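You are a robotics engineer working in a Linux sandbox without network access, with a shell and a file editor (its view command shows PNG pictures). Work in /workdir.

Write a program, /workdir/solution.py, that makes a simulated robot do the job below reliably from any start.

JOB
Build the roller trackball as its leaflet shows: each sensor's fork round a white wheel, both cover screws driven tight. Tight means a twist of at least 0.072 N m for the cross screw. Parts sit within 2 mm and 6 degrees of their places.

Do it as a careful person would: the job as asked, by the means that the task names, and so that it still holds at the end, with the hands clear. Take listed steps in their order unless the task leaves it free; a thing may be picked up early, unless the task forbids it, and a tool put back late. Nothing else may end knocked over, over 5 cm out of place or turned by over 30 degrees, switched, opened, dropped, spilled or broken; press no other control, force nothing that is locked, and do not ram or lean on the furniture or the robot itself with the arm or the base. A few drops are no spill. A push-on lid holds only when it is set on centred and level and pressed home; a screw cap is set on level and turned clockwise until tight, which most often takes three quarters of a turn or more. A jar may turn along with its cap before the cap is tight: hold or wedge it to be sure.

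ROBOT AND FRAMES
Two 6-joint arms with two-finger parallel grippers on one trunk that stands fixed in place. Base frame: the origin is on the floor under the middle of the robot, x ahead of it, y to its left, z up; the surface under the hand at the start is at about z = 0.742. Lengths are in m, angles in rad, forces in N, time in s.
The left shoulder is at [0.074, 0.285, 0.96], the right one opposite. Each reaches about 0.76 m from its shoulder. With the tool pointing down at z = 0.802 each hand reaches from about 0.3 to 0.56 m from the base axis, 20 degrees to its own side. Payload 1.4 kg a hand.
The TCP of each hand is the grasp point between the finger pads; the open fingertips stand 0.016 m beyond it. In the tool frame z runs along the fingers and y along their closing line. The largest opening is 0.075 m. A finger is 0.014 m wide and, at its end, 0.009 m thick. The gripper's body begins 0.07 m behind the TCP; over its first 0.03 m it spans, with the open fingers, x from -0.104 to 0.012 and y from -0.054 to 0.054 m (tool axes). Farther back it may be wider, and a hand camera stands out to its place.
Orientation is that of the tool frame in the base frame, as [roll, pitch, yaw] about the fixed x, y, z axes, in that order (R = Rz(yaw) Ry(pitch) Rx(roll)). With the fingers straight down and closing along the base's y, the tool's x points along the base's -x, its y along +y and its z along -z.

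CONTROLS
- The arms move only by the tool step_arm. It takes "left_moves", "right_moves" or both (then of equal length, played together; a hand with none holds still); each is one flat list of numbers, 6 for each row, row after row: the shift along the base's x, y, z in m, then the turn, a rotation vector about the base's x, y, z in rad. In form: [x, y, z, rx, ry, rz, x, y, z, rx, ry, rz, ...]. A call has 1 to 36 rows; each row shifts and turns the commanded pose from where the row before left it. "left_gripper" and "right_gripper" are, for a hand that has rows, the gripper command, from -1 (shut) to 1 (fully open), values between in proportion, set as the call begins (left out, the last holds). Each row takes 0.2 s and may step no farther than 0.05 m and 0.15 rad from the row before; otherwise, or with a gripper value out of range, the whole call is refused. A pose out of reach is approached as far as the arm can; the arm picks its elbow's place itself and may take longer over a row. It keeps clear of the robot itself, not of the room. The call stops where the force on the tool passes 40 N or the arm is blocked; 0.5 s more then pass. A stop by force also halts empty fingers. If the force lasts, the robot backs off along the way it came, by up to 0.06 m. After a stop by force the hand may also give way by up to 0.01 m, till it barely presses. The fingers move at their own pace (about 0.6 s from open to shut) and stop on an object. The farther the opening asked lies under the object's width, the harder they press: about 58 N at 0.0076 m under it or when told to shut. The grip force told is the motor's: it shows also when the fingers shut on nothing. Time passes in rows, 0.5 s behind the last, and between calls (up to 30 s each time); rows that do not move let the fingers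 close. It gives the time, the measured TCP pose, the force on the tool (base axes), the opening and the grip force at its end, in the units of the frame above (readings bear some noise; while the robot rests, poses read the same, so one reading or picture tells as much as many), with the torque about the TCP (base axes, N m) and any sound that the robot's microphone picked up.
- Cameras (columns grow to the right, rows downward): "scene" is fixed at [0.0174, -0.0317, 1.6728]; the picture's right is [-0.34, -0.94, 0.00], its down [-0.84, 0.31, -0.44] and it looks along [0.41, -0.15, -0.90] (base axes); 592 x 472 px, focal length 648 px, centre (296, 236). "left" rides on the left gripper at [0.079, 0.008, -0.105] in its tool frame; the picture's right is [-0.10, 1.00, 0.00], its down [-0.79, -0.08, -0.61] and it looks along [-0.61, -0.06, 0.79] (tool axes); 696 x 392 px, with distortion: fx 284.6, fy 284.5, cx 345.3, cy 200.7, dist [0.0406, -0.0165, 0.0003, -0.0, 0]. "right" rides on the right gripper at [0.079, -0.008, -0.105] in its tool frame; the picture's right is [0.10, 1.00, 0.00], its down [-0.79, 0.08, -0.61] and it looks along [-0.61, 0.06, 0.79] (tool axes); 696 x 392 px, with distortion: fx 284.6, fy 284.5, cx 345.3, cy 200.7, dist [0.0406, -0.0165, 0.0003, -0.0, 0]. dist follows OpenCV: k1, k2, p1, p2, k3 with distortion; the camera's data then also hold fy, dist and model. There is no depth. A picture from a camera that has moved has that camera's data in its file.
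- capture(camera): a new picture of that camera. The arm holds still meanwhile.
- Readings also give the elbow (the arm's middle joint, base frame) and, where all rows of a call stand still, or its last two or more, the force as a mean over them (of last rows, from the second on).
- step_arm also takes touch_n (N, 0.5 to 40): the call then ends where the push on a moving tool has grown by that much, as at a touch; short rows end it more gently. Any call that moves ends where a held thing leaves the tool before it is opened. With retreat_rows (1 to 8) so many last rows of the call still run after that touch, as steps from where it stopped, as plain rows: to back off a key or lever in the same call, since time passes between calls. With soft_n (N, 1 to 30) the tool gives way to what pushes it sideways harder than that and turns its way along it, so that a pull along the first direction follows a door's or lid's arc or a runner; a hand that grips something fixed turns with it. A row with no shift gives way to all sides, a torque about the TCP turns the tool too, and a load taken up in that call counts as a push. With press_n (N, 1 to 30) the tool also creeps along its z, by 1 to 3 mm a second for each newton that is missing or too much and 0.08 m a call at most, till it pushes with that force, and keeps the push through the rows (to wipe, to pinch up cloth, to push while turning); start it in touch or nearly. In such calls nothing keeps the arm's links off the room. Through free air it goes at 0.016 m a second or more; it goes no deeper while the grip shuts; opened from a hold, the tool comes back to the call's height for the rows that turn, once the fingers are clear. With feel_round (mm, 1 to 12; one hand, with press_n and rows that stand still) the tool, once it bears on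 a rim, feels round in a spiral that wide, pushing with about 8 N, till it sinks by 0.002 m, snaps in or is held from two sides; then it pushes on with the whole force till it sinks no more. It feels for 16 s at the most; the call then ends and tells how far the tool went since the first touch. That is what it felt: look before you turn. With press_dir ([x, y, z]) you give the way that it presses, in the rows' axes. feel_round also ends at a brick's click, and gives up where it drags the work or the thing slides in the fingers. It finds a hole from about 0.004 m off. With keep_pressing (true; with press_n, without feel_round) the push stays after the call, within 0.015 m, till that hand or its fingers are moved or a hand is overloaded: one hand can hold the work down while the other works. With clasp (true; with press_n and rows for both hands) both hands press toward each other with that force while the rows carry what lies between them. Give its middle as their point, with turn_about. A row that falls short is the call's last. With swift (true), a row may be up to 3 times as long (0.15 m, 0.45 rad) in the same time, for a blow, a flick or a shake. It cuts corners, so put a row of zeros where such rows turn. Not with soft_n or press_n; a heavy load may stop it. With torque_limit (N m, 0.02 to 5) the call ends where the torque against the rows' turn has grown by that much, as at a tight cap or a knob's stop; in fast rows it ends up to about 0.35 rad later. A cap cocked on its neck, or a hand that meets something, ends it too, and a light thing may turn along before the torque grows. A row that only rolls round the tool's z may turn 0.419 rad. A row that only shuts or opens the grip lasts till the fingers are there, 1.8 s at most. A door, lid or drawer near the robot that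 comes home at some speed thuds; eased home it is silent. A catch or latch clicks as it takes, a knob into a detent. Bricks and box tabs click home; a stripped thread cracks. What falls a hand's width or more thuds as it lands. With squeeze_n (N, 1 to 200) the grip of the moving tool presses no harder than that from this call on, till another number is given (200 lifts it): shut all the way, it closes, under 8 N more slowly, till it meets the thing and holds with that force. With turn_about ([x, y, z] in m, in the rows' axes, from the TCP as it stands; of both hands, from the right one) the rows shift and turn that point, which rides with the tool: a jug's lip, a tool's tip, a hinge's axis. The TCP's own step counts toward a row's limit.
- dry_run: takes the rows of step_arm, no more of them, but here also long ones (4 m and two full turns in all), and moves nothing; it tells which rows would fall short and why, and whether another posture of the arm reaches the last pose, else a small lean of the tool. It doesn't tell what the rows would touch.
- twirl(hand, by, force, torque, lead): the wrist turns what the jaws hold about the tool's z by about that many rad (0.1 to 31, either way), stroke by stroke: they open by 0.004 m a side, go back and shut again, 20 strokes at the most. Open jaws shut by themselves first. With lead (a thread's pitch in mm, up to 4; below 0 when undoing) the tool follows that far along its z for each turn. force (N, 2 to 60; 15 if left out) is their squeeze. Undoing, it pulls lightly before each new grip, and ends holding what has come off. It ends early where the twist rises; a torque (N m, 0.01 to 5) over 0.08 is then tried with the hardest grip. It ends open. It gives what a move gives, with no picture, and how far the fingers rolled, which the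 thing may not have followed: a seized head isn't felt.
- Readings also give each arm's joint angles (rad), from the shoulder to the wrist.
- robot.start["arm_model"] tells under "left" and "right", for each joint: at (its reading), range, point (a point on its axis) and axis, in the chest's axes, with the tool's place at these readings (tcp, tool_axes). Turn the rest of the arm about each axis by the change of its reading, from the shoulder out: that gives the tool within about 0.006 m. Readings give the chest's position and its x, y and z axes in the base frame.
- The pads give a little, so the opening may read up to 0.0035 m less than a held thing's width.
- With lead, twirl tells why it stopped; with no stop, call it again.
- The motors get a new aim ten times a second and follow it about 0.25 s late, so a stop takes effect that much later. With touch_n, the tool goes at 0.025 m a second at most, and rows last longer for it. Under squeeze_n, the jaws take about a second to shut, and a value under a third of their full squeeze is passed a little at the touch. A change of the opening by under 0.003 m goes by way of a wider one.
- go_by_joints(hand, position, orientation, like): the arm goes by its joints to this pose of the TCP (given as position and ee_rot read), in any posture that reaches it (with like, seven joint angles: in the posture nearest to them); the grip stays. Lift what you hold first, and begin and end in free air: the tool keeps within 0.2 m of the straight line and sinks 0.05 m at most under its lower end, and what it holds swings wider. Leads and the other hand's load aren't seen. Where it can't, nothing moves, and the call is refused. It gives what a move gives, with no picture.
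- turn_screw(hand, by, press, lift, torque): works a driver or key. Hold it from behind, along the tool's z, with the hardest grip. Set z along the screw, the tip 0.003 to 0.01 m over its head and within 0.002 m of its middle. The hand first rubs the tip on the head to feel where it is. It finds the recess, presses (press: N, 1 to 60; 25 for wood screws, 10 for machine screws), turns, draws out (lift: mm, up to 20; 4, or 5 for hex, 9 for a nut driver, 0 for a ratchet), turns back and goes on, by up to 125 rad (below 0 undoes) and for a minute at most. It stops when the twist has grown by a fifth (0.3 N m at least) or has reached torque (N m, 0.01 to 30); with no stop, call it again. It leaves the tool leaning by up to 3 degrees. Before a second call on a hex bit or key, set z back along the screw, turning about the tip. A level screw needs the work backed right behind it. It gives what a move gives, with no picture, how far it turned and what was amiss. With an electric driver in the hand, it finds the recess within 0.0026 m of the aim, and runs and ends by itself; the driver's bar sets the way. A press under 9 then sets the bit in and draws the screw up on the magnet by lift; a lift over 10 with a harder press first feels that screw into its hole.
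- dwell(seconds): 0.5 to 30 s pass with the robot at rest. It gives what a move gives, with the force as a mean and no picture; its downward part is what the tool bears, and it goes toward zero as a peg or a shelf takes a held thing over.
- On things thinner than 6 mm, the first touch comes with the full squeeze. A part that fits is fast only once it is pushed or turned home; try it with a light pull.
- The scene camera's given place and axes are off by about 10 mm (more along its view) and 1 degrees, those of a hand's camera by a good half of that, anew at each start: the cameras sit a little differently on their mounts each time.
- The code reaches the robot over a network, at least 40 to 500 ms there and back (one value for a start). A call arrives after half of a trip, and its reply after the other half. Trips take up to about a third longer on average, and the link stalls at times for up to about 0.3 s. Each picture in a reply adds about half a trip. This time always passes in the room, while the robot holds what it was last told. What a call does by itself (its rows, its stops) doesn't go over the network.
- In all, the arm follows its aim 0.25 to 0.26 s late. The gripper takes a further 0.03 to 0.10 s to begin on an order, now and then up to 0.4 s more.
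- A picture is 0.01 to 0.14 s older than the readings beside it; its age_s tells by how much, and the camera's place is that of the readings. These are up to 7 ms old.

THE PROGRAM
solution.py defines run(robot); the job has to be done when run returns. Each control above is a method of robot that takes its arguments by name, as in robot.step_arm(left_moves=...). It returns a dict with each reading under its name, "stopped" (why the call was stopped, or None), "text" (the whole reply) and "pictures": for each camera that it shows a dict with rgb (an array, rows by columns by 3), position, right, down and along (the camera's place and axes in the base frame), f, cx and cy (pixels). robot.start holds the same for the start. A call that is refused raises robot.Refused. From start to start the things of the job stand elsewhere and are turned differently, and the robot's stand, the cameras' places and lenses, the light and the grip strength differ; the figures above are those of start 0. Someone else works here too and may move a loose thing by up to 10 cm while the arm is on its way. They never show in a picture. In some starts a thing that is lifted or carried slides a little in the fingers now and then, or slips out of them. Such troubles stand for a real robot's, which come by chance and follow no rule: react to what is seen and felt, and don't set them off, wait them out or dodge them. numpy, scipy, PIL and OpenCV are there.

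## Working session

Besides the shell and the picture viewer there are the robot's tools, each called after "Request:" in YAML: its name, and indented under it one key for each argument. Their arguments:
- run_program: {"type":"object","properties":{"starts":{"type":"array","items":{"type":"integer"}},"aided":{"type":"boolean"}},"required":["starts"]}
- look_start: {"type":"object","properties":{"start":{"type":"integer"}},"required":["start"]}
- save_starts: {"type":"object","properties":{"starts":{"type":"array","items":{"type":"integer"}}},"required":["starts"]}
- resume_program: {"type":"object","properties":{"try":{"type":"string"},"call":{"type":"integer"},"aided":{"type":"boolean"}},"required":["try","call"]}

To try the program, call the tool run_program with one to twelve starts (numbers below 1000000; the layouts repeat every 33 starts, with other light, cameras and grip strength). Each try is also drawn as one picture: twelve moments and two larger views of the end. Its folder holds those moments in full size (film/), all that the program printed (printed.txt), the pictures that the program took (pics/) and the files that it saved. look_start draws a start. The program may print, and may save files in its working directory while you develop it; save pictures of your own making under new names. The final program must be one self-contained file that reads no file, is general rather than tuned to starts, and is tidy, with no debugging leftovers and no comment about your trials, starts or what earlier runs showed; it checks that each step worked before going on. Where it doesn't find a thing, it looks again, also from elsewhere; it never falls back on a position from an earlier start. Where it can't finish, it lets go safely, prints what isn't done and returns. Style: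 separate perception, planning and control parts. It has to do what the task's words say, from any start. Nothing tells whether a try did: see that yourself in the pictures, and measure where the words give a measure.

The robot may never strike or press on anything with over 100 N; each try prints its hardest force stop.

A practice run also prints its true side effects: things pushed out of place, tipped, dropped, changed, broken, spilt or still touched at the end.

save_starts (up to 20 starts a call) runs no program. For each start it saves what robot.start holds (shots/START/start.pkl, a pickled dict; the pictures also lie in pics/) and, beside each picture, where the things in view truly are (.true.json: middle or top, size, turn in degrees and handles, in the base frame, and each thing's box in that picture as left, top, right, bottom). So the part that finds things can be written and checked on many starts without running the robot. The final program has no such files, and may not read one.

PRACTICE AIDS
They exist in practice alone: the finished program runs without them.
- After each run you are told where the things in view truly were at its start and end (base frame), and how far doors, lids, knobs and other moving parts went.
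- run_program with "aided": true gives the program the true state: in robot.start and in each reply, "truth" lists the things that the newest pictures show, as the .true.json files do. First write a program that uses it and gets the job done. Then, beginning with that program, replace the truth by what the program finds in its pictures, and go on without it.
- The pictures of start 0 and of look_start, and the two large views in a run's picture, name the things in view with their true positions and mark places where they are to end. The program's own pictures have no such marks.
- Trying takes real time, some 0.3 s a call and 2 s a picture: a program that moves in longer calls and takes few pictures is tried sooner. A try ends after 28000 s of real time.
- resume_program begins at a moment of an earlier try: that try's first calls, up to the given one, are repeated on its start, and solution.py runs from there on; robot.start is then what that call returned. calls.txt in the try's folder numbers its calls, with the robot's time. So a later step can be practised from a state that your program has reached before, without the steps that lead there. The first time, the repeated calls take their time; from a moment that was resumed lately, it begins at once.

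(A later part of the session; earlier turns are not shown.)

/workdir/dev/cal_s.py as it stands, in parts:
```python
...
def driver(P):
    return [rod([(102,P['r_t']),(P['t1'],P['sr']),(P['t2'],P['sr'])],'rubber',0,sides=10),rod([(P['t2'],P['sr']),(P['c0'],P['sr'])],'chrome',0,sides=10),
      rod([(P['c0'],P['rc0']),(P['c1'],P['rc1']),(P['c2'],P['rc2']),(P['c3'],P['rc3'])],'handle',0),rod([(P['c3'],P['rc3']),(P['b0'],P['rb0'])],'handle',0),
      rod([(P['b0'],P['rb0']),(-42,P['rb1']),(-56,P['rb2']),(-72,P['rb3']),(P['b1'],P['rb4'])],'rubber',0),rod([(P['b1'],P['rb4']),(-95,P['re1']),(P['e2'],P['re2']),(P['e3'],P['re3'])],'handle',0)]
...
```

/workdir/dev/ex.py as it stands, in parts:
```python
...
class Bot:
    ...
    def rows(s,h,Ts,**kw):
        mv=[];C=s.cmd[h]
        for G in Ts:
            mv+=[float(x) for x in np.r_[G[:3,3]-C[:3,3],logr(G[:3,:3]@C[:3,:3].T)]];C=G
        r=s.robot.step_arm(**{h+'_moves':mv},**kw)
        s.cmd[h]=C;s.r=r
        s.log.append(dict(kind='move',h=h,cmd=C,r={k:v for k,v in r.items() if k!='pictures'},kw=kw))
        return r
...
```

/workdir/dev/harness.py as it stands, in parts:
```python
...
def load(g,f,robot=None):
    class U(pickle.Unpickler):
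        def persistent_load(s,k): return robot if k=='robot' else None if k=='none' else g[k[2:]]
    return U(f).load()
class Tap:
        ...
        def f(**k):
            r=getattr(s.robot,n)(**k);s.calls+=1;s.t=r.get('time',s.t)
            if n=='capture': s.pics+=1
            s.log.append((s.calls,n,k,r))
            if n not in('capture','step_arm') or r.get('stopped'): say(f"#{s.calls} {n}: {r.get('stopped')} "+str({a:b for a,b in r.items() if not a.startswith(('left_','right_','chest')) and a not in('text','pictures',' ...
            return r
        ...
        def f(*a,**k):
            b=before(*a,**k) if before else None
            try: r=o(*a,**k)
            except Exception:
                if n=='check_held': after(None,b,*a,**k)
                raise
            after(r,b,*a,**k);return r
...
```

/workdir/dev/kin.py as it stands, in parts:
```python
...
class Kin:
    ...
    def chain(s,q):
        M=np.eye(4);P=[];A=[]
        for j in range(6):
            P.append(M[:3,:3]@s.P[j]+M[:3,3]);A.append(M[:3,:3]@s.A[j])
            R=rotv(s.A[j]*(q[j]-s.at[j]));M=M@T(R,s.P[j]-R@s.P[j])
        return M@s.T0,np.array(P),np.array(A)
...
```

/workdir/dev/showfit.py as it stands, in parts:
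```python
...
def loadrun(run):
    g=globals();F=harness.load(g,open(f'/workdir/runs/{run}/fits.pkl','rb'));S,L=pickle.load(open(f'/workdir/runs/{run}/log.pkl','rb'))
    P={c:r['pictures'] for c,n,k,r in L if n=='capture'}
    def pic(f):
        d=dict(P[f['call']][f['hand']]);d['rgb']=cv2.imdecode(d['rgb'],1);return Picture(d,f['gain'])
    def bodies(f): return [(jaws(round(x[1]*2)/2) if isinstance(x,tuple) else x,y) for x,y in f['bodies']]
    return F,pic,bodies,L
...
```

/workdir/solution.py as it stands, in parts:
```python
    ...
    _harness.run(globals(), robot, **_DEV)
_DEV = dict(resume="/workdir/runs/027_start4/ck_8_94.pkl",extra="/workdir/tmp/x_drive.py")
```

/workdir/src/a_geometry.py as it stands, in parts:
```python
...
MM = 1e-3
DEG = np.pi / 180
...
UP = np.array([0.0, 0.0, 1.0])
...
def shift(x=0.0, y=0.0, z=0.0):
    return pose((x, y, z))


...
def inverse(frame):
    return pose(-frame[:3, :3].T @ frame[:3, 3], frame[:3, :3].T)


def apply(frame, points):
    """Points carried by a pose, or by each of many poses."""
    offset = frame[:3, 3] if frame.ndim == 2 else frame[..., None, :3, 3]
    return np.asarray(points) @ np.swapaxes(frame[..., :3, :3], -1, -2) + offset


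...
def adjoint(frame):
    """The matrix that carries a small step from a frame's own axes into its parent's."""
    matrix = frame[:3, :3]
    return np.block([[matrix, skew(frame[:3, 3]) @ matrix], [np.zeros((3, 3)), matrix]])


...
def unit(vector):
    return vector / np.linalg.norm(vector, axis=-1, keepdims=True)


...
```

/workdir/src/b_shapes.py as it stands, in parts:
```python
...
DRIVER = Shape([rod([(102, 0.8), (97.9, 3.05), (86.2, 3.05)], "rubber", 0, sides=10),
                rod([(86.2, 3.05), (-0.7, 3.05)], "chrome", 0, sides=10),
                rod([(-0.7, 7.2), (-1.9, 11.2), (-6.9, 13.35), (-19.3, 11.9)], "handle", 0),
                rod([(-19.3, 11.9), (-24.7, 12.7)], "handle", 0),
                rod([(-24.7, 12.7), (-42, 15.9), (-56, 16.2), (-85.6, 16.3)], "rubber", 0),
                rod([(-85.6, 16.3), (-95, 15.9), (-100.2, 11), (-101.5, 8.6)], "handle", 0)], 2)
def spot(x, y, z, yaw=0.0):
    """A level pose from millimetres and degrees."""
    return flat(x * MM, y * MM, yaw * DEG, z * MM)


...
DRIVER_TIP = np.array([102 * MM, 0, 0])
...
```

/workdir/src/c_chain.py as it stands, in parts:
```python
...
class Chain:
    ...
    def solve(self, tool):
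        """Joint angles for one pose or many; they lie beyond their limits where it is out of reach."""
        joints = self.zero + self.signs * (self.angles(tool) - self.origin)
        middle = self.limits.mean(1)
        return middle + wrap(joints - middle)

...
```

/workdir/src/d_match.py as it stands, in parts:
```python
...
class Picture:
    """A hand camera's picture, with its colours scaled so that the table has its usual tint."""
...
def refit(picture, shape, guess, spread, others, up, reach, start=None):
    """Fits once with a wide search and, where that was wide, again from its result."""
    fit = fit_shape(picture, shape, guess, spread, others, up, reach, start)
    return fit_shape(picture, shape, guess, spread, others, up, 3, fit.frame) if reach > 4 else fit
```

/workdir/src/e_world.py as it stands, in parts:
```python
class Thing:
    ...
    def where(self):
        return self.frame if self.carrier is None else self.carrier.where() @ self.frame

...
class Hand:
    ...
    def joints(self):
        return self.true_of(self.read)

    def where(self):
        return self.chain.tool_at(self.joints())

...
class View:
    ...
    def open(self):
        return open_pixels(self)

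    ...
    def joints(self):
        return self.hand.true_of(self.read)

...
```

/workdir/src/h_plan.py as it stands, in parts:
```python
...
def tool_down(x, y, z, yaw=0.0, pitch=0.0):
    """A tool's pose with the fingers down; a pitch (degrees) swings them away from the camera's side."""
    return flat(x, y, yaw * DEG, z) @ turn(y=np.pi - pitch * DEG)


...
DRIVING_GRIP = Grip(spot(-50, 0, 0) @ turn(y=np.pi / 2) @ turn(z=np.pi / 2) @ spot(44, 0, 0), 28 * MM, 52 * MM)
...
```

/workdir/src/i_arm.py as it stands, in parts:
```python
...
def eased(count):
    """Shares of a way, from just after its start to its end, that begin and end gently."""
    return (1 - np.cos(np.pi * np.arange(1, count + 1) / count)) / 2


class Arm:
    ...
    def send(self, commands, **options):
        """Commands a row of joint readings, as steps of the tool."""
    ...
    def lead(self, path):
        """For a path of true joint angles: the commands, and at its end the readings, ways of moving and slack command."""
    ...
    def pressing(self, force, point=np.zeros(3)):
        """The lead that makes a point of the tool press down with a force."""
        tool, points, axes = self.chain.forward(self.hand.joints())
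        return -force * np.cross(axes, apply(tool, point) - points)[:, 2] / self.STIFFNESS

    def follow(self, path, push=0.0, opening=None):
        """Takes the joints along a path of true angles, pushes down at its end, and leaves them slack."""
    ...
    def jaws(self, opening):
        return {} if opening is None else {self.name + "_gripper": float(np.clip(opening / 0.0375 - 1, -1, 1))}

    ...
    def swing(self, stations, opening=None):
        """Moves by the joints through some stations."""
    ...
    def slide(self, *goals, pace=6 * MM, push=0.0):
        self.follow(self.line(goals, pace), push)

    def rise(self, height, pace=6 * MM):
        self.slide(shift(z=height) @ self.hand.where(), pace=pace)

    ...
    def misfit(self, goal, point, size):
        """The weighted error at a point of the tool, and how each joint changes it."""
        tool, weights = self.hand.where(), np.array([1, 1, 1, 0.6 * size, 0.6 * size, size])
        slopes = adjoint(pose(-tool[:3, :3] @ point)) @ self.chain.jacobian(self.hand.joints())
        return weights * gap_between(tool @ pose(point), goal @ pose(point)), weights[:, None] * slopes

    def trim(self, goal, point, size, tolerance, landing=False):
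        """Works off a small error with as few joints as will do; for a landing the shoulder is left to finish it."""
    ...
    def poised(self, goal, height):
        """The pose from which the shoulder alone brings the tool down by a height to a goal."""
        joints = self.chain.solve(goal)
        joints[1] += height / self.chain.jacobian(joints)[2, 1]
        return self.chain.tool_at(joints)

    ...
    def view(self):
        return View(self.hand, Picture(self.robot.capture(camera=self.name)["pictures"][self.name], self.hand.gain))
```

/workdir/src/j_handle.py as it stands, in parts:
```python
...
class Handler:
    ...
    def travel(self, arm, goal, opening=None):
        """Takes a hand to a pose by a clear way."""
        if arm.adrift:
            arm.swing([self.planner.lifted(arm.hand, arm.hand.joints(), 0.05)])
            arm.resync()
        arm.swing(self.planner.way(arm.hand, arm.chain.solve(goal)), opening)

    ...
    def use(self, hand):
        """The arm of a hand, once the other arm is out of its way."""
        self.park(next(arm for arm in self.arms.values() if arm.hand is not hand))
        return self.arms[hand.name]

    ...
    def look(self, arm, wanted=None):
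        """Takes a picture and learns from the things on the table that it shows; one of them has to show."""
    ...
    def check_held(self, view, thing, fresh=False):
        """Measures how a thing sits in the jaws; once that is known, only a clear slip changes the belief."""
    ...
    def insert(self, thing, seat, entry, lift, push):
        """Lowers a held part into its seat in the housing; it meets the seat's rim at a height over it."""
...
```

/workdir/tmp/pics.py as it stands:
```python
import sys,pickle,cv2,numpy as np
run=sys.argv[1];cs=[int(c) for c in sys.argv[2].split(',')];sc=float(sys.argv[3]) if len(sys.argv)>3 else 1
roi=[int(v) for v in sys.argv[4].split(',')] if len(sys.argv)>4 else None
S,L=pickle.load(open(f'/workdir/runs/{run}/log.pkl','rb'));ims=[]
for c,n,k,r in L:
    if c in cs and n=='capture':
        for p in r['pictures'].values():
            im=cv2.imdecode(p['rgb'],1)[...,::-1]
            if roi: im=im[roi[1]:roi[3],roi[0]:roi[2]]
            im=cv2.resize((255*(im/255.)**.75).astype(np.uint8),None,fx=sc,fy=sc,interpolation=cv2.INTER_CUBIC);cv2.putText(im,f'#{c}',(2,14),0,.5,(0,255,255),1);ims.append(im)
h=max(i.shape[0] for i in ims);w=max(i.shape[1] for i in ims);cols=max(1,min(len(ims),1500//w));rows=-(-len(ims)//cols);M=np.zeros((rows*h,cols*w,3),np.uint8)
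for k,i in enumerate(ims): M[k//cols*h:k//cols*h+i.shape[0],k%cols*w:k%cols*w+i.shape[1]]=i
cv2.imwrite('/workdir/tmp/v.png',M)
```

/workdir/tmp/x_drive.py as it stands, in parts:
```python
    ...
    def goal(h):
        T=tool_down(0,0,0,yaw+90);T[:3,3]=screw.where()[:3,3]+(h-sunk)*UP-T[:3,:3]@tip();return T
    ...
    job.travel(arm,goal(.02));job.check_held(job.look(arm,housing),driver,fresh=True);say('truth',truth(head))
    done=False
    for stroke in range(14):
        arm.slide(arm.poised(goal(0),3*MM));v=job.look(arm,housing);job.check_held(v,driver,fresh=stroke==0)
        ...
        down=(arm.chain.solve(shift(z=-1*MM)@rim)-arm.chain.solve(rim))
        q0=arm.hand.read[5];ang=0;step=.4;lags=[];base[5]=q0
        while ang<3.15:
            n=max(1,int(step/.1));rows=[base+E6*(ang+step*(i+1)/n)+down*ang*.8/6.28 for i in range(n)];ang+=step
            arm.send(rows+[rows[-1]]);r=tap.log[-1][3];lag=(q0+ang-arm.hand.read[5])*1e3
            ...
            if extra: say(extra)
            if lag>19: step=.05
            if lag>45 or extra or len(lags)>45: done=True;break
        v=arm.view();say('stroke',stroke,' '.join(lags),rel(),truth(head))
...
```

```bash
cd /workdir && sed -n '/^reach/,$p' runs/029_start4/trace.txt | cut -c1-600 | grep -v "obs rest\|obs housing\| r move"; OMP_NUM_THREADS=1 python tmp/pics.py 029_start4 $(seq -s, 118 260) 4 315,100,385,170
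```

```text
reach 0.3674577517752171 [ 0.7  0.4  1.4  1.3  1.6 -1.6] driver in hand [1.0 -0.0 0.1 -0.1 -0.1 -0.0]
  #120 held driver 0.50 n137 | 0.52 n142 -> [-0.0 0.0 0.1 -0.3 -0.4 -0.2]
truth ([0.331, -0.05, 0.785], -174.0)
  #122 held driver 0.56 n152 | 0.54 n149 -> [0.1 0.0 0.1 0.1 -0.2 -0.1]
aimed [1.4 0.5 2.4] lean [0.1 0.4]
landed [ 1.2 -1.7 -2. ] lean [-0.1 -0.2]
stroke 0 18/-1.9 14/-2.9 18/-2.7 18/-2.8 18/-3.2 17/-2.9 18/-3.1 14/-3.2 [ 1.1 -1.1 -3.2] lean [-0.4 -0. ] ([0.331, -0.05, 0.784], 45.0)
  #140 held driver 0.50 n136 | 0.50 n136
aimed [1.2 0.9 3.2] lean [0.3 0.2]
landed [ 1.1 -1.5 -2.9] lean [-0.1 -0.6]
stroke 1 21/-3.1 15/-3.2 15/-3.2 14/-3.2 17/-3.0 14/-3.3 14/-3.2 12/-3.2 10/-3.1 15/-3.3 11/-3.2 17/-3.4 17/-3.5 13/-3.0 11/-3.5 14/-3.3 14/-3.4 11/-3.3 13/-3.2 12/-3.7 16/-3.5 13/-3.2 16/-3.6 15/-3.5 13/-3.6 18/-3.7 16/-3.6 17/-3.6 19/-3.6 17/-3.4 15/-3.6 14/-3.5 16/-3.5 15/-3.5 14/-3.6 13/-3.5 16/-3.6 13/-3.7 18/-3.7 13/-3.6 17/-3.8 15/-3.8 7/-3.5 19/-4.0 16/-3.6 10/-3.8 [-0.3  0.1 -3.8] lean [-0.4 -0.3] ([0.331, -0.05, 0.784], -106.0)
([0.331, -0.05, 0.784], -106.0)
reach 0.3984887333480347 [ 0.4  0.5  1.2  1.4  1.6 -1.6] driver in hand [1.1 -0.0 0.3 -0.3 -0.7 -0.3]
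  #200 held driver 0.63 n171 | 0.63 n170 -> [-0.3 0.0 -0.2 0.0 -0.6 -0.1]
truth ([0.419, -0.126, 0.785], -7.0)
  #202 held driver 0.68 n185 | 0.69 n188 -> [-0.0 0.0 0.0 0.1 -0.1 -0.0]
aimed [-0.1  0.1  1.3] lean [-0.  -0.2]
landed [-0.3 -1.  -1.9] lean [-0.2 -0.7]
stroke 0 22/-1.6 18/-1.7 14/-1.9 13/-2.9 13/-2.8 14/-2.9 16/-3.0 19/-2.9 20/-3.0 19/-2.9 19/-3.1 21/-2.8 19/-2.8 21/-2.9 18/-3.2 17/-2.9 19/-3.1 17/-3.1 18/-3.0 21/-2.9 18/-3.1 18/-3.1 17/-3.1 18/-3.1 17/-3.1 19/-2.9 18/-3.2 18/-3.2 13/-3.2 12/-3.1 18/-3.1 17/-3.2 17/-3.5 19/-3.3 16/-3.2 18/-3.2 17/-3.2 17/-3.3 18/-3.2 17/-3.3 12/-3.3 16/-3.5 14/-3.3 12/-3.4 12/-3.5 12/-3.4 [ 1.6 -1.3 -3.4] lean [-0.6 -0.1] ([0.419, -0.126, 0.784], -123.0)
([0.419, -0.126, 0.784], -123.0)
```

View /workdir/tmp/v.png

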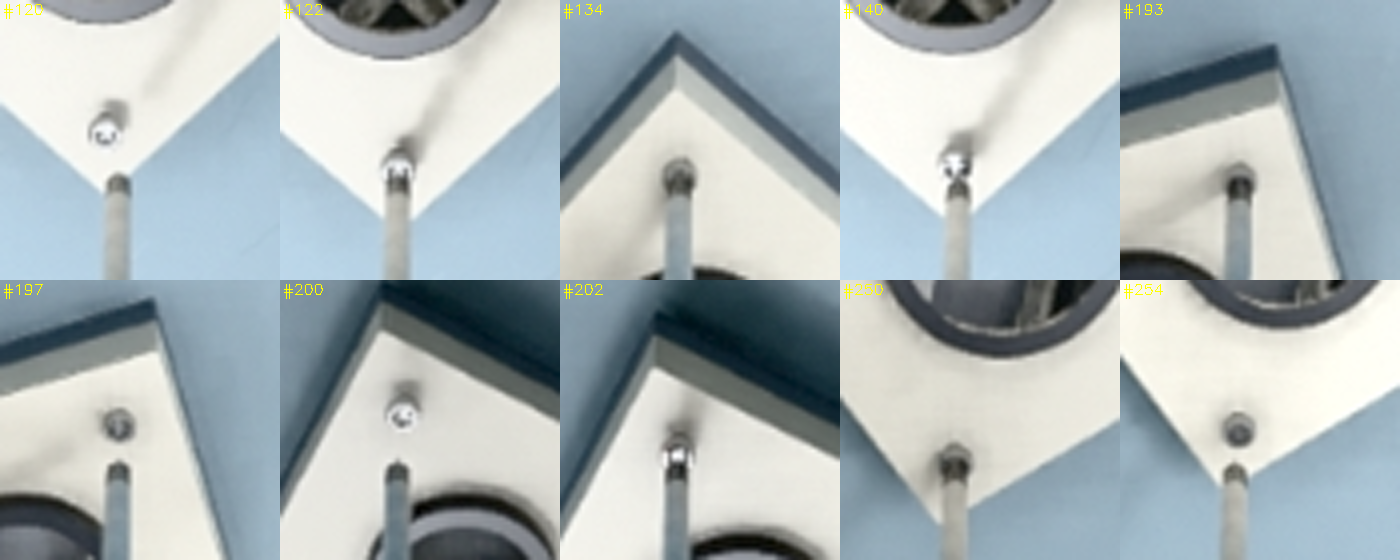

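```bash
cd /workdir && python - <<'EOF'
s=open('tmp/x_drive.py').read()
s=s.replace("step=.4;","step=3.2 if stroke<7 else .2;")
s=s.replace("n=max(1,int(step/.1))","n=max(1,int(step/.14))")
s=s.replace("if lag>19: step=.05","if lag>24: step=.03")
s=s.replace("if lag>45 or extra or len(lags)>45","if lag>(70 if first else 36) or extra or len(lags)>70")
s=s.replace("    done=False\n","    done=False;first=arm.chain.solve(goal(0))[0]>.6\n")
s=s.replace("range(14)","range(16)")
open('tmp/x_drive.py','w').write(s)
EOF
echo ok
```

```text
ok
```

Request:
resume_program:
  try: "027_start4"
  call: 94
  aided: true

```text
start 4: the program ran to its end; ended at 936 s after 385 calls; force stops 0; side effects: tb driver is still touched; picture: runs/030_start4/film.png
truly, at the start (base frame, m): trackball housing middle [0.375, -0.088, 0.762], turned 4.0 degrees; encoder roller middle [0.512, 0.114, 0.76], turned -86.0 degrees; encoder roller middle [0.515, 0.063, 0.76], turned -86.0 degrees; brass idler roller middle [0.513, 0.012, 0.76], turned -86.0 degrees; optical fork sensor middle [0.269, -0.303, 0.756], turned 30.0 degrees; optical fork sensor middle [0.515, -0.226, 0.756], turned 1.0 degrees; red ball middle [0.554, -0.054, 0.775], turned 94.0 degrees; trackball cover middle [0.381, -0.235, 0.757], turned -92.0 degrees; cross screw middle [0.488, -0.037, 0.758], turned 94.0 degrees; cross screw middle [0.491, -0.078, 0.758], turned 94.0 degrees; red plug middle [0.303, 0.181, 0.748], turned -90.0 degrees; green plug middle [0.258, 0.181, 0.748], turned -90.0 degrees; blue plug middle [0.348, 0.181, 0.748], turned -90.0 degrees; white trackball middle [0.311, -0.368, 0.76], turned 123.0 degrees; yellow plug middle [0.393, 0.181, 0.748], turned -90.0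 degrees; yellow parts tray middle [0.311, -0.368, 0.75], turned 123.0 degrees
truly, at the end (base frame, m): trackball housing middle [0.375, -0.088, 0.762], turned 4.0 degrees; encoder roller middle [0.512, 0.114, 0.76], turned -86.0 degrees; encoder roller middle [0.515, 0.063, 0.76], turned -86.0 degrees; brass idler roller middle [0.513, 0.012, 0.76], turned -86.0 degrees; optical fork sensor middle [0.269, -0.303, 0.756], turned 30.0 degrees; optical fork sensor middle [0.515, -0.226, 0.756], turned 1.0 degrees; red ball middle [0.554, -0.054, 0.775], turned 94.0 degrees; trackball cover middle [0.375, -0.088, 0.779], turned 3.0 degrees; cross screw middle [0.419, -0.126, 0.783], turned -159.0 degrees; cross screw middle [0.332, -0.05, 0.784], turned 37.0 degrees; blue screwdriver middle [0.427, -0.115, 0.914], turned 61.0 degrees; roller rest middle [0.524, 0.022, 0.751], turned -86.0 degrees; green plug middle [0.258, 0.181, 0.748], turned -90.0 degrees; red plug middle [0.303, 0.181, 0.748], turned -90.0 degrees; white trackball middle [0.311, -0.368, 0.76], turned 123.0 degrees; yellow parts tray middle [0.311, -0.368, 0.75], turned 123.0 degrees
reached the end: 479 calls, 44 pictures, t 936, real 900
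```

```bash
cd /workdir && sed -n '/^reach/,$p' runs/030_start4/trace.txt | cut -c1-800 | grep -v "obs rest\|obs housing\| r move\| held " | paste -sd' ' | sed 's/ aimed/\naimed/g; s/ reach/\nreach/g'
```

```text
reach 0.36746682785504486 [ 0.7  0.4  1.4  1.3  1.6 -1.6] driver in hand [0.4 0.0 0.2 0.5 0.2 0.4] truth ([0.331, -0.05, 0.785], -174.0)
aimed [1.8 1.8 4. ] lean [0.3 0.5] landed [ 0.8  1.2 -0.2] lean [-0.1  0.2] stroke 0 26/-0.7 [ 2.1 -2.  -0.7] lean [ 0.7 -0.5] ([0.331, -0.05, 0.784], 4.0)
aimed [0.8 0.4 1.9] lean [0.  0.2] landed [-4.6 -2.5 -9. ] lean [-1.3 -0.7] stroke 1 23/-9.1 [-8.7  3.  -9.1] lean [-1.5  0.2] ([0.331, -0.05, 0.784], 4.0)
aimed [-0.7  0.2 -6.2] lean [-0. -0.] landed [-1.5 -0.6 -9.4] lean [-0.3 -0.3] stroke 2 21/-9.5 [-4.5  8.7 -9.5] lean [-0.3  1. ] ([0.331, -0.05, 0.784], 4.0)
aimed [5.8 5.  9. ] lean [1.2 0.9] landed [ 1.9  1.6 -6.3] lean [-0.5 -0.6] stroke 3 23/-6.9 [ 1.4 -5.5 -6.9] lean [-0.4 -1.6] ([0.331, -0.05, 0.784], -67.0)
aimed [ 1.2  1.8 -0.2] lean [0.6 0. ] landed [-1.2  1.3 -6.4] lean [-0.1 -0.5] stroke 4 25/-6.9 [ 2.3 -2.  -6.9] lean [ 0.4 -0.8] ([0.331, -0.05, 0.784], 111.0)
aimed [-0.9  2.2 -3.2] lean [ 0.1 -0.4] landed [-1.9  1.9 -8. ] lean [-0.2 -0.7] stroke 5 27/-8.0 [-2.1  9.1 -8. ] lean [-0.6  1.4] ([0.331, -0.05, 0.784], 110.0)
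aimed [3.2 3.1 3.1] lean [0.5 0.2] landed [ 0.8  2.1 -6.8] lean [-0.3 -0.6] stroke 6 22/-8.7 [ 4.1  0.  -8.7] lean [ 0.  -0.1] ([0.331, -0.05, 0.784], 36.0)
aimed [-0.1  0.6 -5.2] lean [-0.   0.2] landed [-1.5  0.  -9.1] lean [-0.3 -0.2] stroke 7 18/-8.6 19/-9.0 18/-9.1 21/-9.1 25/-9.0 16/-9.0 16/-9.0 17/-9.1 17/-8.9 17/-8.9 19/-9.1 21/-9.1 17/-8.9 20/-9.1 20/-8.9 18/-8.8 20/-8.9 21/-9.3 19/-9.2 19/-9.0 20/-9.1 18/-9.2 18/-9.2 19/-9.1 20/-9.1 22/-9.0 19/-9.5 20/-9.2 24/-9.3 20/-9.3 16/-9.2 14/-9.0 14/-9.3 18/-9.2 17/-9.2 18/-9.2 19/-9.3 20/-9.4 19/-9.2 21/-9.5 19/-9.3 19/-9.3 20/-9.2 20/-9.4 24/-9.1 20/-9.5 23/-9.3 23/-9.3 25/-9.5 23/-9.3 21/-9.3 21/-9.3 22/-9.1 22/-9.3 20/-9.3 20/-9.4 19/-9.3 20/-9.4 19/-9.3 19/-9.4 21/-9.3 23/-9.4 20/-9.4 19/-9.5 19/-9.3 20/-9.3 23/-9.2 25/-9.3 26/-9.5 22/-9.4 25/-9.3 [-2.5  4.9 -9.3] lean [-0.7  1.7] ([0.331, -0.05, 0.784], 37.0) ([0.331, -0.05, 0.784], 37.0)
reach 0.39794911823888274 [ 0.4  0.5  1.3  1.4  1.6 -1.6] driver in hand [-0.5 0.0 -0.4 0.4 -0.5 0.4] truth ([0.419, -0.126, 0.785], -7.0)
aimed [2.8 0.9 5.1] lean [ 0.7 -0.1] landed [1.1 0.1 0.1] lean [ 0.1 -0.4] stroke 0 27/-0.6 [ 0.8 -2.5 -0.6] lean [-0.5  0.1] ([0.419, -0.126, 0.784], 174.0)
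aimed [3.  1.3 6.8] lean [0.5 0.2] landed [ 0.6 -0.2 -0.2] lean [-0.4 -0.4] stroke 1 21/-0.8 [ 1.7 -3.8 -0.8] lean [-0.8 -0.2] ([0.419, -0.126, 0.784], -8.0)
aimed [1.7 0.2 3.9] lean [ 0.5 -0.1] landed [-0.5 -1.1 -2.4] lean [-0.1 -0.7] stroke 2 28/-3.8 [ 2.4 -0.7 -3.8] lean [-0.5  0.3] ([0.419, -0.126, 0.784], -154.0)
aimed [1.3 0.6 0.5] lean [-0.  0.] landed [ 1.5  0.6 -1.1] lean [-0.1 -0. ] stroke 3 24/-1.4 [-0.  -3.9 -1.4] lean [-0.5  0.3] ([0.419, -0.126, 0.783], 23.0)
aimed [1.  0.7 1.8] lean [0.1 0. ] landed [ 0.6  0.1 -1.4] lean [-0.2 -0.2] stroke 4 25/-1.7 [ 1.4 -2.7 -1.7] lean [-0.2  0.5] ([0.419, -0.126, 0.783], -159.0)
aimed [1.5 1.  1.8] lean [-0. -0.] landed [-1.   0.6 -7.3] lean [-1.1 -0.3] stroke 5 29/-8.0 [ 2.5  7.3 -8. ] lean [-0.5  2. ] ([0.419, -0.126, 0.783], -159.0)
aimed [ 0.2  0.4 -3.7] lean [-0.1  0.1] landed [-1.1  0.6 -8.4] lean [-0.7 -0.2] stroke 6 28/-8.2 [ 2.3  8.  -8.2] lean [-0.   2.5] ([0.419, -0.126, 0.783], -159.0)
aimed [ 0.8  0.6 -2.8] lean [-0.1  0. ] landed [-0.3  0.1 -8.5] lean [-0.9 -0.3] stroke 7 25/-8.8 21/-8.7 21/-8.8 22/-8.7 21/-8.7 21/-8.6 20/-8.6 25/-8.9 22/-8.9 18/-8.7 19/-8.7 17/-8.8 18/-8.7 17/-8.8 18/-8.7 18/-8.8 18/-8.8 21/-8.6 20/-8.6 22/-8.8 24/-8.9 21/-8.8 21/-8.8 20/-8.7 22/-9.0 22/-8.8 25/-8.7 24/-8.8 24/-8.8 23/-8.8 26/-8.8 25/-9.0 26/-8.8 26/-8.8 25/-8.8 27/-8.9 24/-8.8 26/-8.7 24/-8.8 24/-8.9 25/-8.8 27/-8.8 20/-8.7 22/-8.6 24/-8.7 22/-8.8 23/-8.7 25/-8.8 27/-8.7 24/-8.9 30/-9.0 26/-8.7 29/-8.7 25/-8.7 26/-8.9 25/-8.8 28/-8.8 27/-8.8 25/-8.7 28/-8.6 25/-9.1 26/-8.7 26/-8.6 25/-8.8 28/-8.7 26/-8.7 28/-8.7 27/-8.7 29/-8.8 25/-8.7 29/-8.8 [-3.4  4.  -8.8] lean [-1.7  1.6] ([0.419, -0.126, 0.783], -159.0) ([0.419, -0.126, 0.783], -159.0)
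```

```bash
cd /workdir
cat > tmp/x_drive.py <<'EOF'
housing=job.things['housing'];driver=job.things['driver'];arm=job.use(job.world.hands['right']);E6=np.eye(6)[5];E2=np.eye(6)[1]
def truth(p):
    r=tap.log[-1][3];T=[t for t in r.get('truth',[]) if 'screw' in t['name'] and 'driver' not in t['name']]
    T=sorted(T,key=lambda t:np.linalg.norm(np.array(t['centre'])-p))
    return (T[0]['centre'][2],T[0]['yaw']) if T else None
for k in sorted((0,1),key=lambda k:np.linalg.norm((job.things[f'screw {k+1}'].where()[:3,3]-arm.chain.base)[:2])):
    screw=job.things[f'screw {k+1}']
    head=screw.where()[:3,3];out=unit((head-arm.chain.base)*[1,1,0]);yaw=np.arctan2(out[1],out[0])/DEG
    tip=lambda:apply(driver.frame,DRIVER_TIP)
    aim=np.zeros(3);misses=0
    def goal(h,aside=0):
        T=tool_down(0,0,0,yaw+90);T[:3,3]=screw.where()[:3,3]+aim+aside+h*UP-T[:3,:3]@tip();return T
    at=lambda:apply(driver.where(),DRIVER_TIP)-screw.where()[:3,3]
    rel=lambda:f"{at()/MM}"
    job.travel(arm,goal(.02));job.check_held(job.look(arm,housing),driver,fresh=True);say('reach, truth',truth(head))
    done=False;first=arm.chain.solve(goal(0))[0]>.6;engaged=False
    for stroke in range(22):
        aside=0 if engaged else .7*MM*np.sqrt(misses)*np.array([np.cos(2.4*misses),np.sin(2.4*misses),0])
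        if not engaged:
            arm.slide(arm.poised(goal(0,aside),3*MM));v=job.look(arm,housing);job.check_held(v,driver,fresh=stroke==0)
        c0=tap.calls;arm.trim(goal(-.5*MM,aside),tip(),.01,.45*MM,landing=True);s=f'aimed({tap.calls-c0}) '+rel()
        e,sl=arm.misfit(goal(-3.5*MM),tip(),0)
        path=[arm.hand.joints()+E2*x*e[2]/sl[2,1] for x in eased(5)]
        C,_,ways,slack=arm.lead(path)
        arm.send(C+[C[-1]]);s+=' landed '+rel()
        C,_,ways,slack=arm.lead([arm.hand.joints()+E2*1e-3]);P=arm.pressing(7,tip());base=C[-1]+P
        arm.send([C[-1]+P/2,base,base]);s+=' pushed '+rel();start=at()
        rim=arm.hand.where();down=(arm.chain.solve(shift(z=-1*MM)@rim)-arm.chain.solve(rim))
        q0=arm.hand.read[5];ang=0;step=3.2 if aim[2]>-2.9*MM else .2;lags=[];base[5]=q0
        while ang<3.15:
            n=max(1,int(step/.14));rows=[base+E6*(ang+step*(i+1)/n)+down*(ang+step*(i+1)/n)*.8/6.28 for i in range(n)];ang+=step
            arm.send(rows+[rows[-1]]);r=tap.log[-1][3];lag=(q0+ang-arm.hand.read[5])*1e3
            lags.append(f"{lag:.0f}/{at()[2]/MM:.1f}")
            extra={a:b for a,b in r.items() if not a.startswith(('left_','right_','chest','right joints allow')) and a not in('text','pictures','stopped','truth','time')}
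            if extra: say(extra)
            if lag>30: step=.04
            if lag>(80 if first else 40) or extra or len(lags)>50: done=True;break
            if at()[2]<aim[2]-5*MM: break
        end=at();engaged=-4.8*MM<end[2]-aim[2]<-1.7*MM and np.linalg.norm((end-start)[:2])<3.5*MM
        v=arm.view();say(stroke,s,'|',' '.join(lags),rel(),truth(head),engaged)
        if engaged: aim[:2]=start[:2];aim[2]=(aim[2]-.4*MM+end[2]+3*MM)/2;misses=0
        else:
            misses+=1
            if end[2]-aim[2]>-1.7*MM: aim[2]-=.3*MM
        arm.follow([arm.hand.joints()])
        if done: break
        if engaged:
            e,sl=arm.misfit(goal(3*MM),tip(),0);up=[arm.hand.joints()+E2*x*e[2]/sl[2,1] for x in eased(3)]
            arm.follow(up+[up[-1]]+[up[-1]+E6*x*(arm.chain.solve(goal(0))[5]-up[-1][5]) for x in eased(14)])
        else:
            arm.rise(aim[2]+6*MM-at()[2]);arm.swing([arm.chain.solve(goal(6*MM))])
    arm.rise(.02);job.look(arm,housing);say(truth(head))
EOF
echo ok
```

```text
ok
```

Request:
resume_program:
  try: "027_start4"
  call: 94
  aided: true

```text
start 4: the program ran to its end; ended at 1165 s after 465 calls; force stops 0; side effects: tb driver is still touched; picture: runs/031_start4/film.png
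truly, at the start (base frame, m): trackball housing middle [0.375, -0.088, 0.762], turned 4.0 degrees; encoder roller middle [0.512, 0.114, 0.76], turned -86.0 degrees; encoder roller middle [0.515, 0.063, 0.76], turned -86.0 degrees; brass idler roller middle [0.513, 0.012, 0.76], turned -86.0 degrees; optical fork sensor middle [0.269, -0.303, 0.756], turned 30.0 degrees; optical fork sensor middle [0.515, -0.226, 0.756], turned 1.0 degrees; red ball middle [0.554, -0.054, 0.775], turned 94.0 degrees; trackball cover middle [0.381, -0.235, 0.757], turned -92.0 degrees; cross screw middle [0.488, -0.037, 0.758], turned 94.0 degrees; cross screw middle [0.491, -0.078, 0.758], turned 94.0 degrees; red plug middle [0.303, 0.181, 0.748], turned -90.0 degrees; green plug middle [0.258, 0.181, 0.748], turned -90.0 degrees; blue plug middle [0.348, 0.181, 0.748], turned -90.0 degrees; white trackball middle [0.311, -0.368, 0.76], turned 123.0 degrees; yellow plug middle [0.393, 0.181, 0.748], turned -90.0 degrees; yellow parts tray middle [0.311, -0.368, 0.75], turned 123.0 degrees
truly, at the end (base frame, m): trackball housing middle [0.376, -0.088, 0.762], turned 3.0 degrees; encoder roller middle [0.512, 0.114, 0.76], turned -86.0 degrees; encoder roller middle [0.515, 0.063, 0.76], turned -86.0 degrees; brass idler roller middle [0.513, 0.012, 0.76], turned -86.0 degrees; optical fork sensor middle [0.269, -0.303, 0.756], turned 30.0 degrees; red ball middle [0.554, -0.054, 0.775], turned 94.0 degrees; trackball cover middle [0.376, -0.088, 0.779], turned 3.0 degrees; cross screw middle [0.419, -0.126, 0.784], turned 173.0 degrees; cross screw middle [0.332, -0.049, 0.78], turned 114.0 degrees; blue screwdriver middle [0.424, -0.114, 0.887], turned -168.0 degrees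; roller rest middle [0.524, 0.022, 0.751], turned -86.0 degrees; yellow plug middle [0.393, 0.181, 0.748], turned -90.0 degrees; blue plug middle [0.348, 0.181, 0.748], turned -90.0 degrees; trackball leaflet middle [0.726, -0.109, 0.875], turned -88.0 degrees; green plug middle [0.258, 0.181, 0.748], turned -90.0 degrees; red plug middle [0.303, 0.181, 0.748], turned -90.0 degrees
FAILED in 8 take the screwdriver Trouble('the right hand cannot reach that far') call 559
```

```bash
cd /workdir; sed -n '/^reach/,$p' runs/031_start4/trace.txt | cut -c1-900 | grep -v "obs rest\|obs housing\| r move\| held "
```

```text
reach, truth (0.785, -174.0)
0 aimed(6) [0.4 0.  1.1] landed [-0.  -0.4 -1.9] pushed [-0.1 -0.8 -2.6] | 18/-3.7 [ 0.7 -0.6 -3.7] (0.784, 44.0) True
1 aimed(7) [1.6 1.2 3.4] landed [ 0.1 -0.6 -1.5] pushed [ 0.6 -1.8 -2.6] | 20/-4.3 [ 0.4 -0.3 -4.3] (0.784, -137.0) True
2 aimed(2) [ 1.8 -0.4  3.1] landed [ 1.2 -2.1 -2.4] pushed [ 1.4 -2.2 -4.3] | 17/-4.7 [-0.  -0.1 -4.7] (0.784, 42.0) True
3 aimed(1) [3.5 0.1 4.6] landed [ 1.8 -3.  -4.2] pushed [ 2.1 -3.  -4.8] | 18/-5.1 [ 0.1 -0.1 -5.1] (0.783, -138.0) False
4 aimed(0) [ 1.2 -1.5 -0.6] landed [ 1.7 -3.  -3.3] pushed [ 2.2 -3.2 -5.2] | 20/-5.6 [ 0.1  0.3 -5.6] (0.783, 42.0) False
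5 aimed(7) [ 3.1 -0.8  3.2] landed [ 1.  -2.9 -2.4] pushed [ 2.  -4.4 -5.5] | 14/-6.0 [-0.7  1.4 -6. ] (0.782, -138.0) False
6 aimed(6) [3.6 1.  4.2] landed [ 1.4 -0.2 -1.6] pushed [ 1.2 -0.7 -2.4] | 13/-2.5 [ 0.6 -2.6 -2.5] (0.782, 40.0) False
7 aimed(5) [ 1.1 -1.1  1.1] landed [-0.5 -2.6 -1.7] pushed [-0.7 -3.1 -2.2] | 21/-2.7 [ 1.8 -0.6 -2.7] (0.782, -142.0) False
8 aimed(7) [ 5.8 -0.1  5. ] landed [ 1.8 -3.2 -3.4] pushed [ 2.3 -4.3 -5.1] | 15/-5.5 [-1.1  0.1 -5.5] (0.781, 40.0) False
9 aimed(4) [4.1 2.4 5.3] landed [ 1.3  0.  -2.4] pushed [ 1.3 -0.3 -3. ] | 18/-2.9 [-0.1 -3.4 -2.9] (0.781, -143.0) False
10 aimed(2) [ 2.8 -2.1  2. ] landed [ 1.  -3.6 -2.7] pushed [ 1.  -4.1 -3.3] | 17/-3.6 [-1.4  0.8 -3.6] (0.78, 35.0) False
11 aimed(10) [6.6 0.9 4.5] landed [ 3.6 -1.3 -3.1] pushed [ 3.8 -1.8 -3.7] | 13/-3.7 [-3.  -1.9 -3.7] (0.78, -147.0) False
12 aimed(8) [2.1 0.8 4.1] landed [-2.1 -2.6 -5.8] pushed [-3.1 -3.4 -8.3] | 20/-8.1 20/-8.1 [-3.  -4.6 -8.1] (0.78, -147.0) False
13 aimed(8) [ 5.8 -2.   5.3] landed [ 3. -5. -4.] pushed [ 3.4 -5.3 -5.2] | 19/-6.1 16/-6.2 21/-6.4 25/-6.1 34/-6.1 28/-6.0 35/-6.1 35/-6.1 41/-6.1 33/-6.3 42/-6.2 38/-6.3 39/-6.0 42/-6.1 46/-6.3 47/-6.1 52/-6.2 51/-6.2 56/-6.2 57/-6.3 56/-6.1 58/-6.1 59/-6.0 64/-6.3 63/-6.1 64/-6.2 67/-6.2 70/-6.1 70/-6.0 72/-6.3 72/-6.1 75/-6.2 80/-6.2 [-0.2 -7.7 -6.2] (0.78, 115.0) False
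(0.78, 114.0)
reach, truth (0.785, -8.0)
0 aimed(8) [2.6 1.8 5.8] landed [-2.8 -0.3 -4.9] pushed [-2.6 -0.4 -6.1] | 21/-5.7 [ 4.   5.9 -5.7] (0.785, -8.0) False
1 aimed(8) [ 6.9  3.8 19.8] landed [-4.9 -1.  -5.1] pushed [-4.  -1.  -6.1] | 20/-5.9 [ 2.5  6.2 -5.9] (0.785, -8.0) False
2 aimed(8) [ 7.1  2.4 20.1] landed [-2.7 -0.9 -1.2] pushed [-4.4 -1.6 -5.7] | 17/-5.6 [ 1.7  7.3 -5.6] (0.785, -7.0) False
3 aimed(2) [ 4.5  3.1 10.3] landed [-1.6  0.5 -3.4] pushed [-1.9 -0.2 -6. ] | 17/-5.7 [ 5.8  3.9 -5.7] (0.785, -7.0) False
4 aimed(2) [0.9 0.9 5.9] landed [-4.5 -0.8 -5.2] pushed [-4.1 -0.9 -6.4] | 20/-6.1 [ 2.2  6.7 -6.1] (0.785, -6.0) False
5 aimed(6) [ 7.1  1.8 18.2] landed [-4.  -1.5 -4.8] pushed [-3.5 -0.7 -5.8] | 18/-5.5 [ 3.1  7.1 -5.5] (0.785, -6.0) False
6 aimed(5) [ 4.7  4.3 16.2] landed [-4.2  0.4 -4. ] pushed [-4.2 -0.1 -5.8] | 18/-5.3 [ 3.   7.  -5.3] (0.785, -6.0) False
7 aimed(12) [17.6  8.2 57.7] landed [-6.5 -2.9 -3.2] pushed [-6.4 -2.  -5.8] | 16/-5.6 [-6.3  6.  -5.6] (0.785, -6.0) False
8 aimed(9) [14.1  6.2 45.1] landed [-5.1 -2.1 -3.7] pushed [-4.9 -2.3 -6. ] | 20/-5.7 [-1.3  6.5 -5.7] (0.785, -6.0) False
9 aimed(6) [ 8.   5.4 33.8] landed [-6.9 -1.8 -2.1] pushed [-7.9 -2.5 -5.8] | 19/-5.5 [-2.5  6.3 -5.5] (0.78, 114.0) False
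10 aimed(6) [10.3  2.  28.1] landed [-0.2 -2.7  3.3] pushed [-0.2 -3.4  3. ] | 22/2.6 [ 1.6 -2.8  2.6] (0.784, 173.0) False
11 aimed(12) [14.3 10.3 68. ] landed [-11.2  -0.6  -4.3] pushed [-10.3  -0.1  -6.1] | 18/-5.7 [-10.4   8.3  -5.7] (0.784, 173.0) False
Traceback (most recent call last):
  File "/workdir/dev/harness.py", line 85, in run
    if extra: exec(open(extra).read(),dict(g,job=job,tap=tap))
              ~~~~^^^^^^^^^^^^^^^^^^^^^^^^^^^^^^^^^^^^^^^^^^^^
  File "<string>", line 51, in <module>
  File "solution.py", line 1525, in rise
    self.slide(shift(z=height) @ self.hand.where(), pace=pace)
    ~~~~~~~~~~^^^^^^^^^^^^^^^^^^^^^^^^^^^^^^^^^^^^^^^^^^^^^^^^
  File "solution.py", line 1522, in slide
    self.follow(self.line(goals, pace), push)
                ~~~~~~~~~^^^^^^^^^^^^^
  File "solution.py", line 1518, in line
    raise Trouble(f"the {self.name} hand cannot reach that far")
<run_path>.Trouble: the right hand cannot reach that far
```

```bash
cd /workdir && OMP_NUM_THREADS=1 python - <<'EOF'
import sys;sys.path.insert(0,'/workdir/dev')
from showfit import *
F,pic,bodies,L=loadrun('031_start4')
job=harness.load(globals(),open('runs/031_start4/end.pkl','rb'));R=job.world.hands['right'];d=job.things['driver']
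f0=[f for f in F if f['name']=='driver' and f['hand']=='right'][-1]
frame=inverse(R.mount)@inverse(DRIVING_GRIP.frame);cs=[]
for c,n,k,r in L:
    if n=='step_arm': w=r['right_width']
    if n=='capture' and k['camera']=='right' and c>116:
        D=dict(r['pictures']['right']);D['rgb']=cv2.imdecode(D['rgb'],1);p=Picture(D,R.gain)
        pivot=DRIVING_GRIP.frame@spot(-44,0,-25);S=adjoint(pivot)@np.diag(np.array([2e-3,.3e-3,2e-3,.01,.05,.001])**2)@adjoint(pivot).T
        fit=refit(p,DRIVER,frame,S,[(jaws(25),inverse(R.mount))],-inverse(R.mount)[:3,2],6);frame=fit.frame
        T=R.mount@frame;cs.append(c)
        print(c,f'{fit.share:.2f} w{w*1e3:.1f} tip',apply(T,DRIVER_TIP)*1e3,'butt',apply(T,[-.1015,0,0])*1e3)
print(cs)
EOF
OMP_NUM_THREADS=1 python tmp/pics.py 031_start4 $(python -c "
import pickle
S,L=pickle.load(open('/workdir/runs/031_start4/log.pkl','rb'));c=[c for c,n,k,r in L if n=='capture' and c>117];print(','.join(map(str,[c[1],c[8],c[20],c[26],c[32],c[-1]])))") 1.4 200,80,500,392
```

```text
118 0.55 w25.0 tip [-44.09   0.22 152.32] butt [-43.86  -0.05 -51.18]
121 0.53 w19.7 tip [-45.25   0.5  152.95] butt [-43.62  -0.01 -50.54]
123 0.54 w19.6 tip [-44.86   0.5  153.16] butt [-43.96   0.09 -50.34]
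133 0.52 w19.6 tip [-45.43   0.44 152.85] butt [-44.82   0.1  -50.65]
147 0.54 w19.8 tip [-46.44   0.54 153.07] butt [-44.91   0.09 -50.43]
156 0.52 w19.7 tip [-47.08   0.62 153.16] butt [-45.28   0.09 -50.33]
164 0.52 w19.7 tip [-47.54   0.66 153.15] butt [-45.56   0.12 -50.34]
170 0.55 w19.7 tip [-48.23   0.69 154.01] butt [-45.44   0.09 -49.47]
174 0.53 w19.5 tip [-48.06   0.59 153.84] butt [-46.31   0.01 -49.65]
180 0.52 w19.5 tip [-48.76   0.54 154.14] butt [-46.14   0.04 -49.34]
191 0.56 w17.6 tip [-49.36  -0.03 154.09] butt [-46.6    0.09 -49.39]
197 0.50 w19.3 tip [-50.77  -0.03 155.09] butt [-46.45   0.07 -48.36]
207 0.55 w17.3 tip [-50.98  -0.24 154.91] butt [-47.12   0.04 -48.55]
213 0.49 w17.4 tip [-52.03  -1.3  155.44] butt [-47.46   0.06 -48.  ]
222 0.54 w17.5 tip [-53.04  -1.98 155.46] butt [-48.01   0.06 -47.97]
228 0.55 w17.0 tip [-54.2  -2.5 155.8] butt [-48.21   0.16 -47.6 ]
239 0.51 w16.3 tip [-55.11  -2.21 155.93] butt [-48.85  -0.09 -47.46]
245 0.54 w16.2 tip [-56.35  -2.47 156.05] butt [-48.77  -0.01 -47.3 ]
253 0.54 w15.6 tip [-56.67  -2.69 155.74] butt [-48.99   0.1  -47.59]
259 0.53 w15.7 tip [-57.39  -2.59 155.91] butt [-48.84   0.15 -47.39]
265 0.52 w15.6 tip [-57.68  -1.94 155.83] butt [-49.13  -0.03 -47.48]
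271 0.47 w15.6 tip [-57.93  -1.85 155.96] butt [-49.15   0.01 -47.34]
285 0.59 w15.6 tip [-58.39  -1.62 155.85] butt [-49.22  -0.01 -47.44]
291 0.48 w15.6 tip [-58.42  -1.52 155.8 ] butt [-49.15   0.03 -47.48]
304 0.54 w15.6 tip [-58.91  -1.44 156.04] butt [-49.3    0.08 -47.22]
309 0.49 w15.6 tip [-59.08  -1.51 156.08] butt [-49.39   0.11 -47.18]
353 0.57 w16.2 tip [-58.39   3.46 155.6 ] butt [-49.3   -0.26 -47.66]
356 0.56 w16.2 tip [-58.54   3.54 155.62] butt [-49.22  -0.29 -47.63]
358 0.49 w16.2 tip [-58.48   3.56 155.46] butt [-49.14  -0.23 -47.79]
360 0.52 w16.1 tip [-58.57   3.27 155.39] butt [-49.09  -0.21 -47.86]
372 0.41 w15.4 tip [-58.27   3.41 155.21] butt [-49.07  -0.3  -48.04]
378 0.53 w15.8 tip [-58.28   3.35 155.09] butt [-49.    -0.29 -48.17]
390 0.42 w15.7 tip [-58.25   3.3  155.01] butt [-48.89  -0.34 -48.24]
396 0.53 w15.7 tip [-58.23   3.25 154.9 ] butt [-48.78  -0.34 -48.35]
408 0.42 w15.7 tip [-58.11   3.28 154.77] butt [-48.85  -0.4  -48.48]
414 0.50 w15.7 tip [-58.28   3.16 154.84] butt [-48.92  -0.4  -48.41]
420 0.40 w15.7 tip [-58.07   3.14 154.75] butt [-48.91  -0.44 -48.51]
426 0.50 w15.7 tip [-58.27   3.07 154.66] butt [-48.86  -0.38 -48.59]
432 0.42 w15.7 tip [-58.15   3.17 154.51] butt [-48.68  -0.45 -48.74]
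438 0.46 w15.7 tip [-58.23   3.04 154.41] butt [-48.63  -0.44 -48.83]
448 0.40 w15.7 tip [-58.31   3.18 154.36] butt [-48.53  -0.49 -48.87]
454 0.45 w15.7 tip [-58.25   3.02 154.34] butt [-48.59  -0.47 -48.91]
463 0.40 w15.7 tip [-58.27   2.98 154.23] butt [-48.48  -0.48 -49.01]
469 0.48 w15.7 tip [-58.29   2.95 154.18] butt [-48.49  -0.48 -49.05]
485 0.45 w15.7 tip [-58.24   3.01 154.03] butt [-48.28  -0.48 -49.2 ]
491 0.48 w15.7 tip [-58.15   2.95 153.93] butt [-48.2   -0.41 -49.3 ]
504 0.43 w15.5 tip [-58.11   2.97 153.82] butt [-48.15  -0.46 -49.41]
510 0.48 w15.5 tip [-57.82   2.89 153.65] butt [-47.95  -0.4  -49.59]
520 0.40 w15.5 tip [-58.02   2.88 153.59] butt [-47.9   -0.44 -49.63]
526 0.51 w15.5 tip [-57.76   2.91 153.46] butt [-47.69  -0.36 -49.76]
536 0.45 w15.5 tip [-57.76   2.67 153.41] butt [-47.75  -0.38 -49.82]
542 0.53 w15.5 tip [-57.46   2.71 153.28] butt [-47.55  -0.33 -49.96]
558 0.48 w15.5 tip [-57.06   2.79 153.06] butt [-47.52  -0.36 -50.2 ]
[118, 121, 123, 133, 147, 156, 164, 170, 174, 180, 191, 197, 207, 213, 222, 228, 239, 245, 253, 259, 265, 271, 285, 291, 304, 309, 353, 356, 358, 360, 372, 378, 390, 396, 408, 414, 420, 426, 432, 438, 448, 454, 463, 469, 485, 491, 504, 510, 520, 526, 536, 542, 558]
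```

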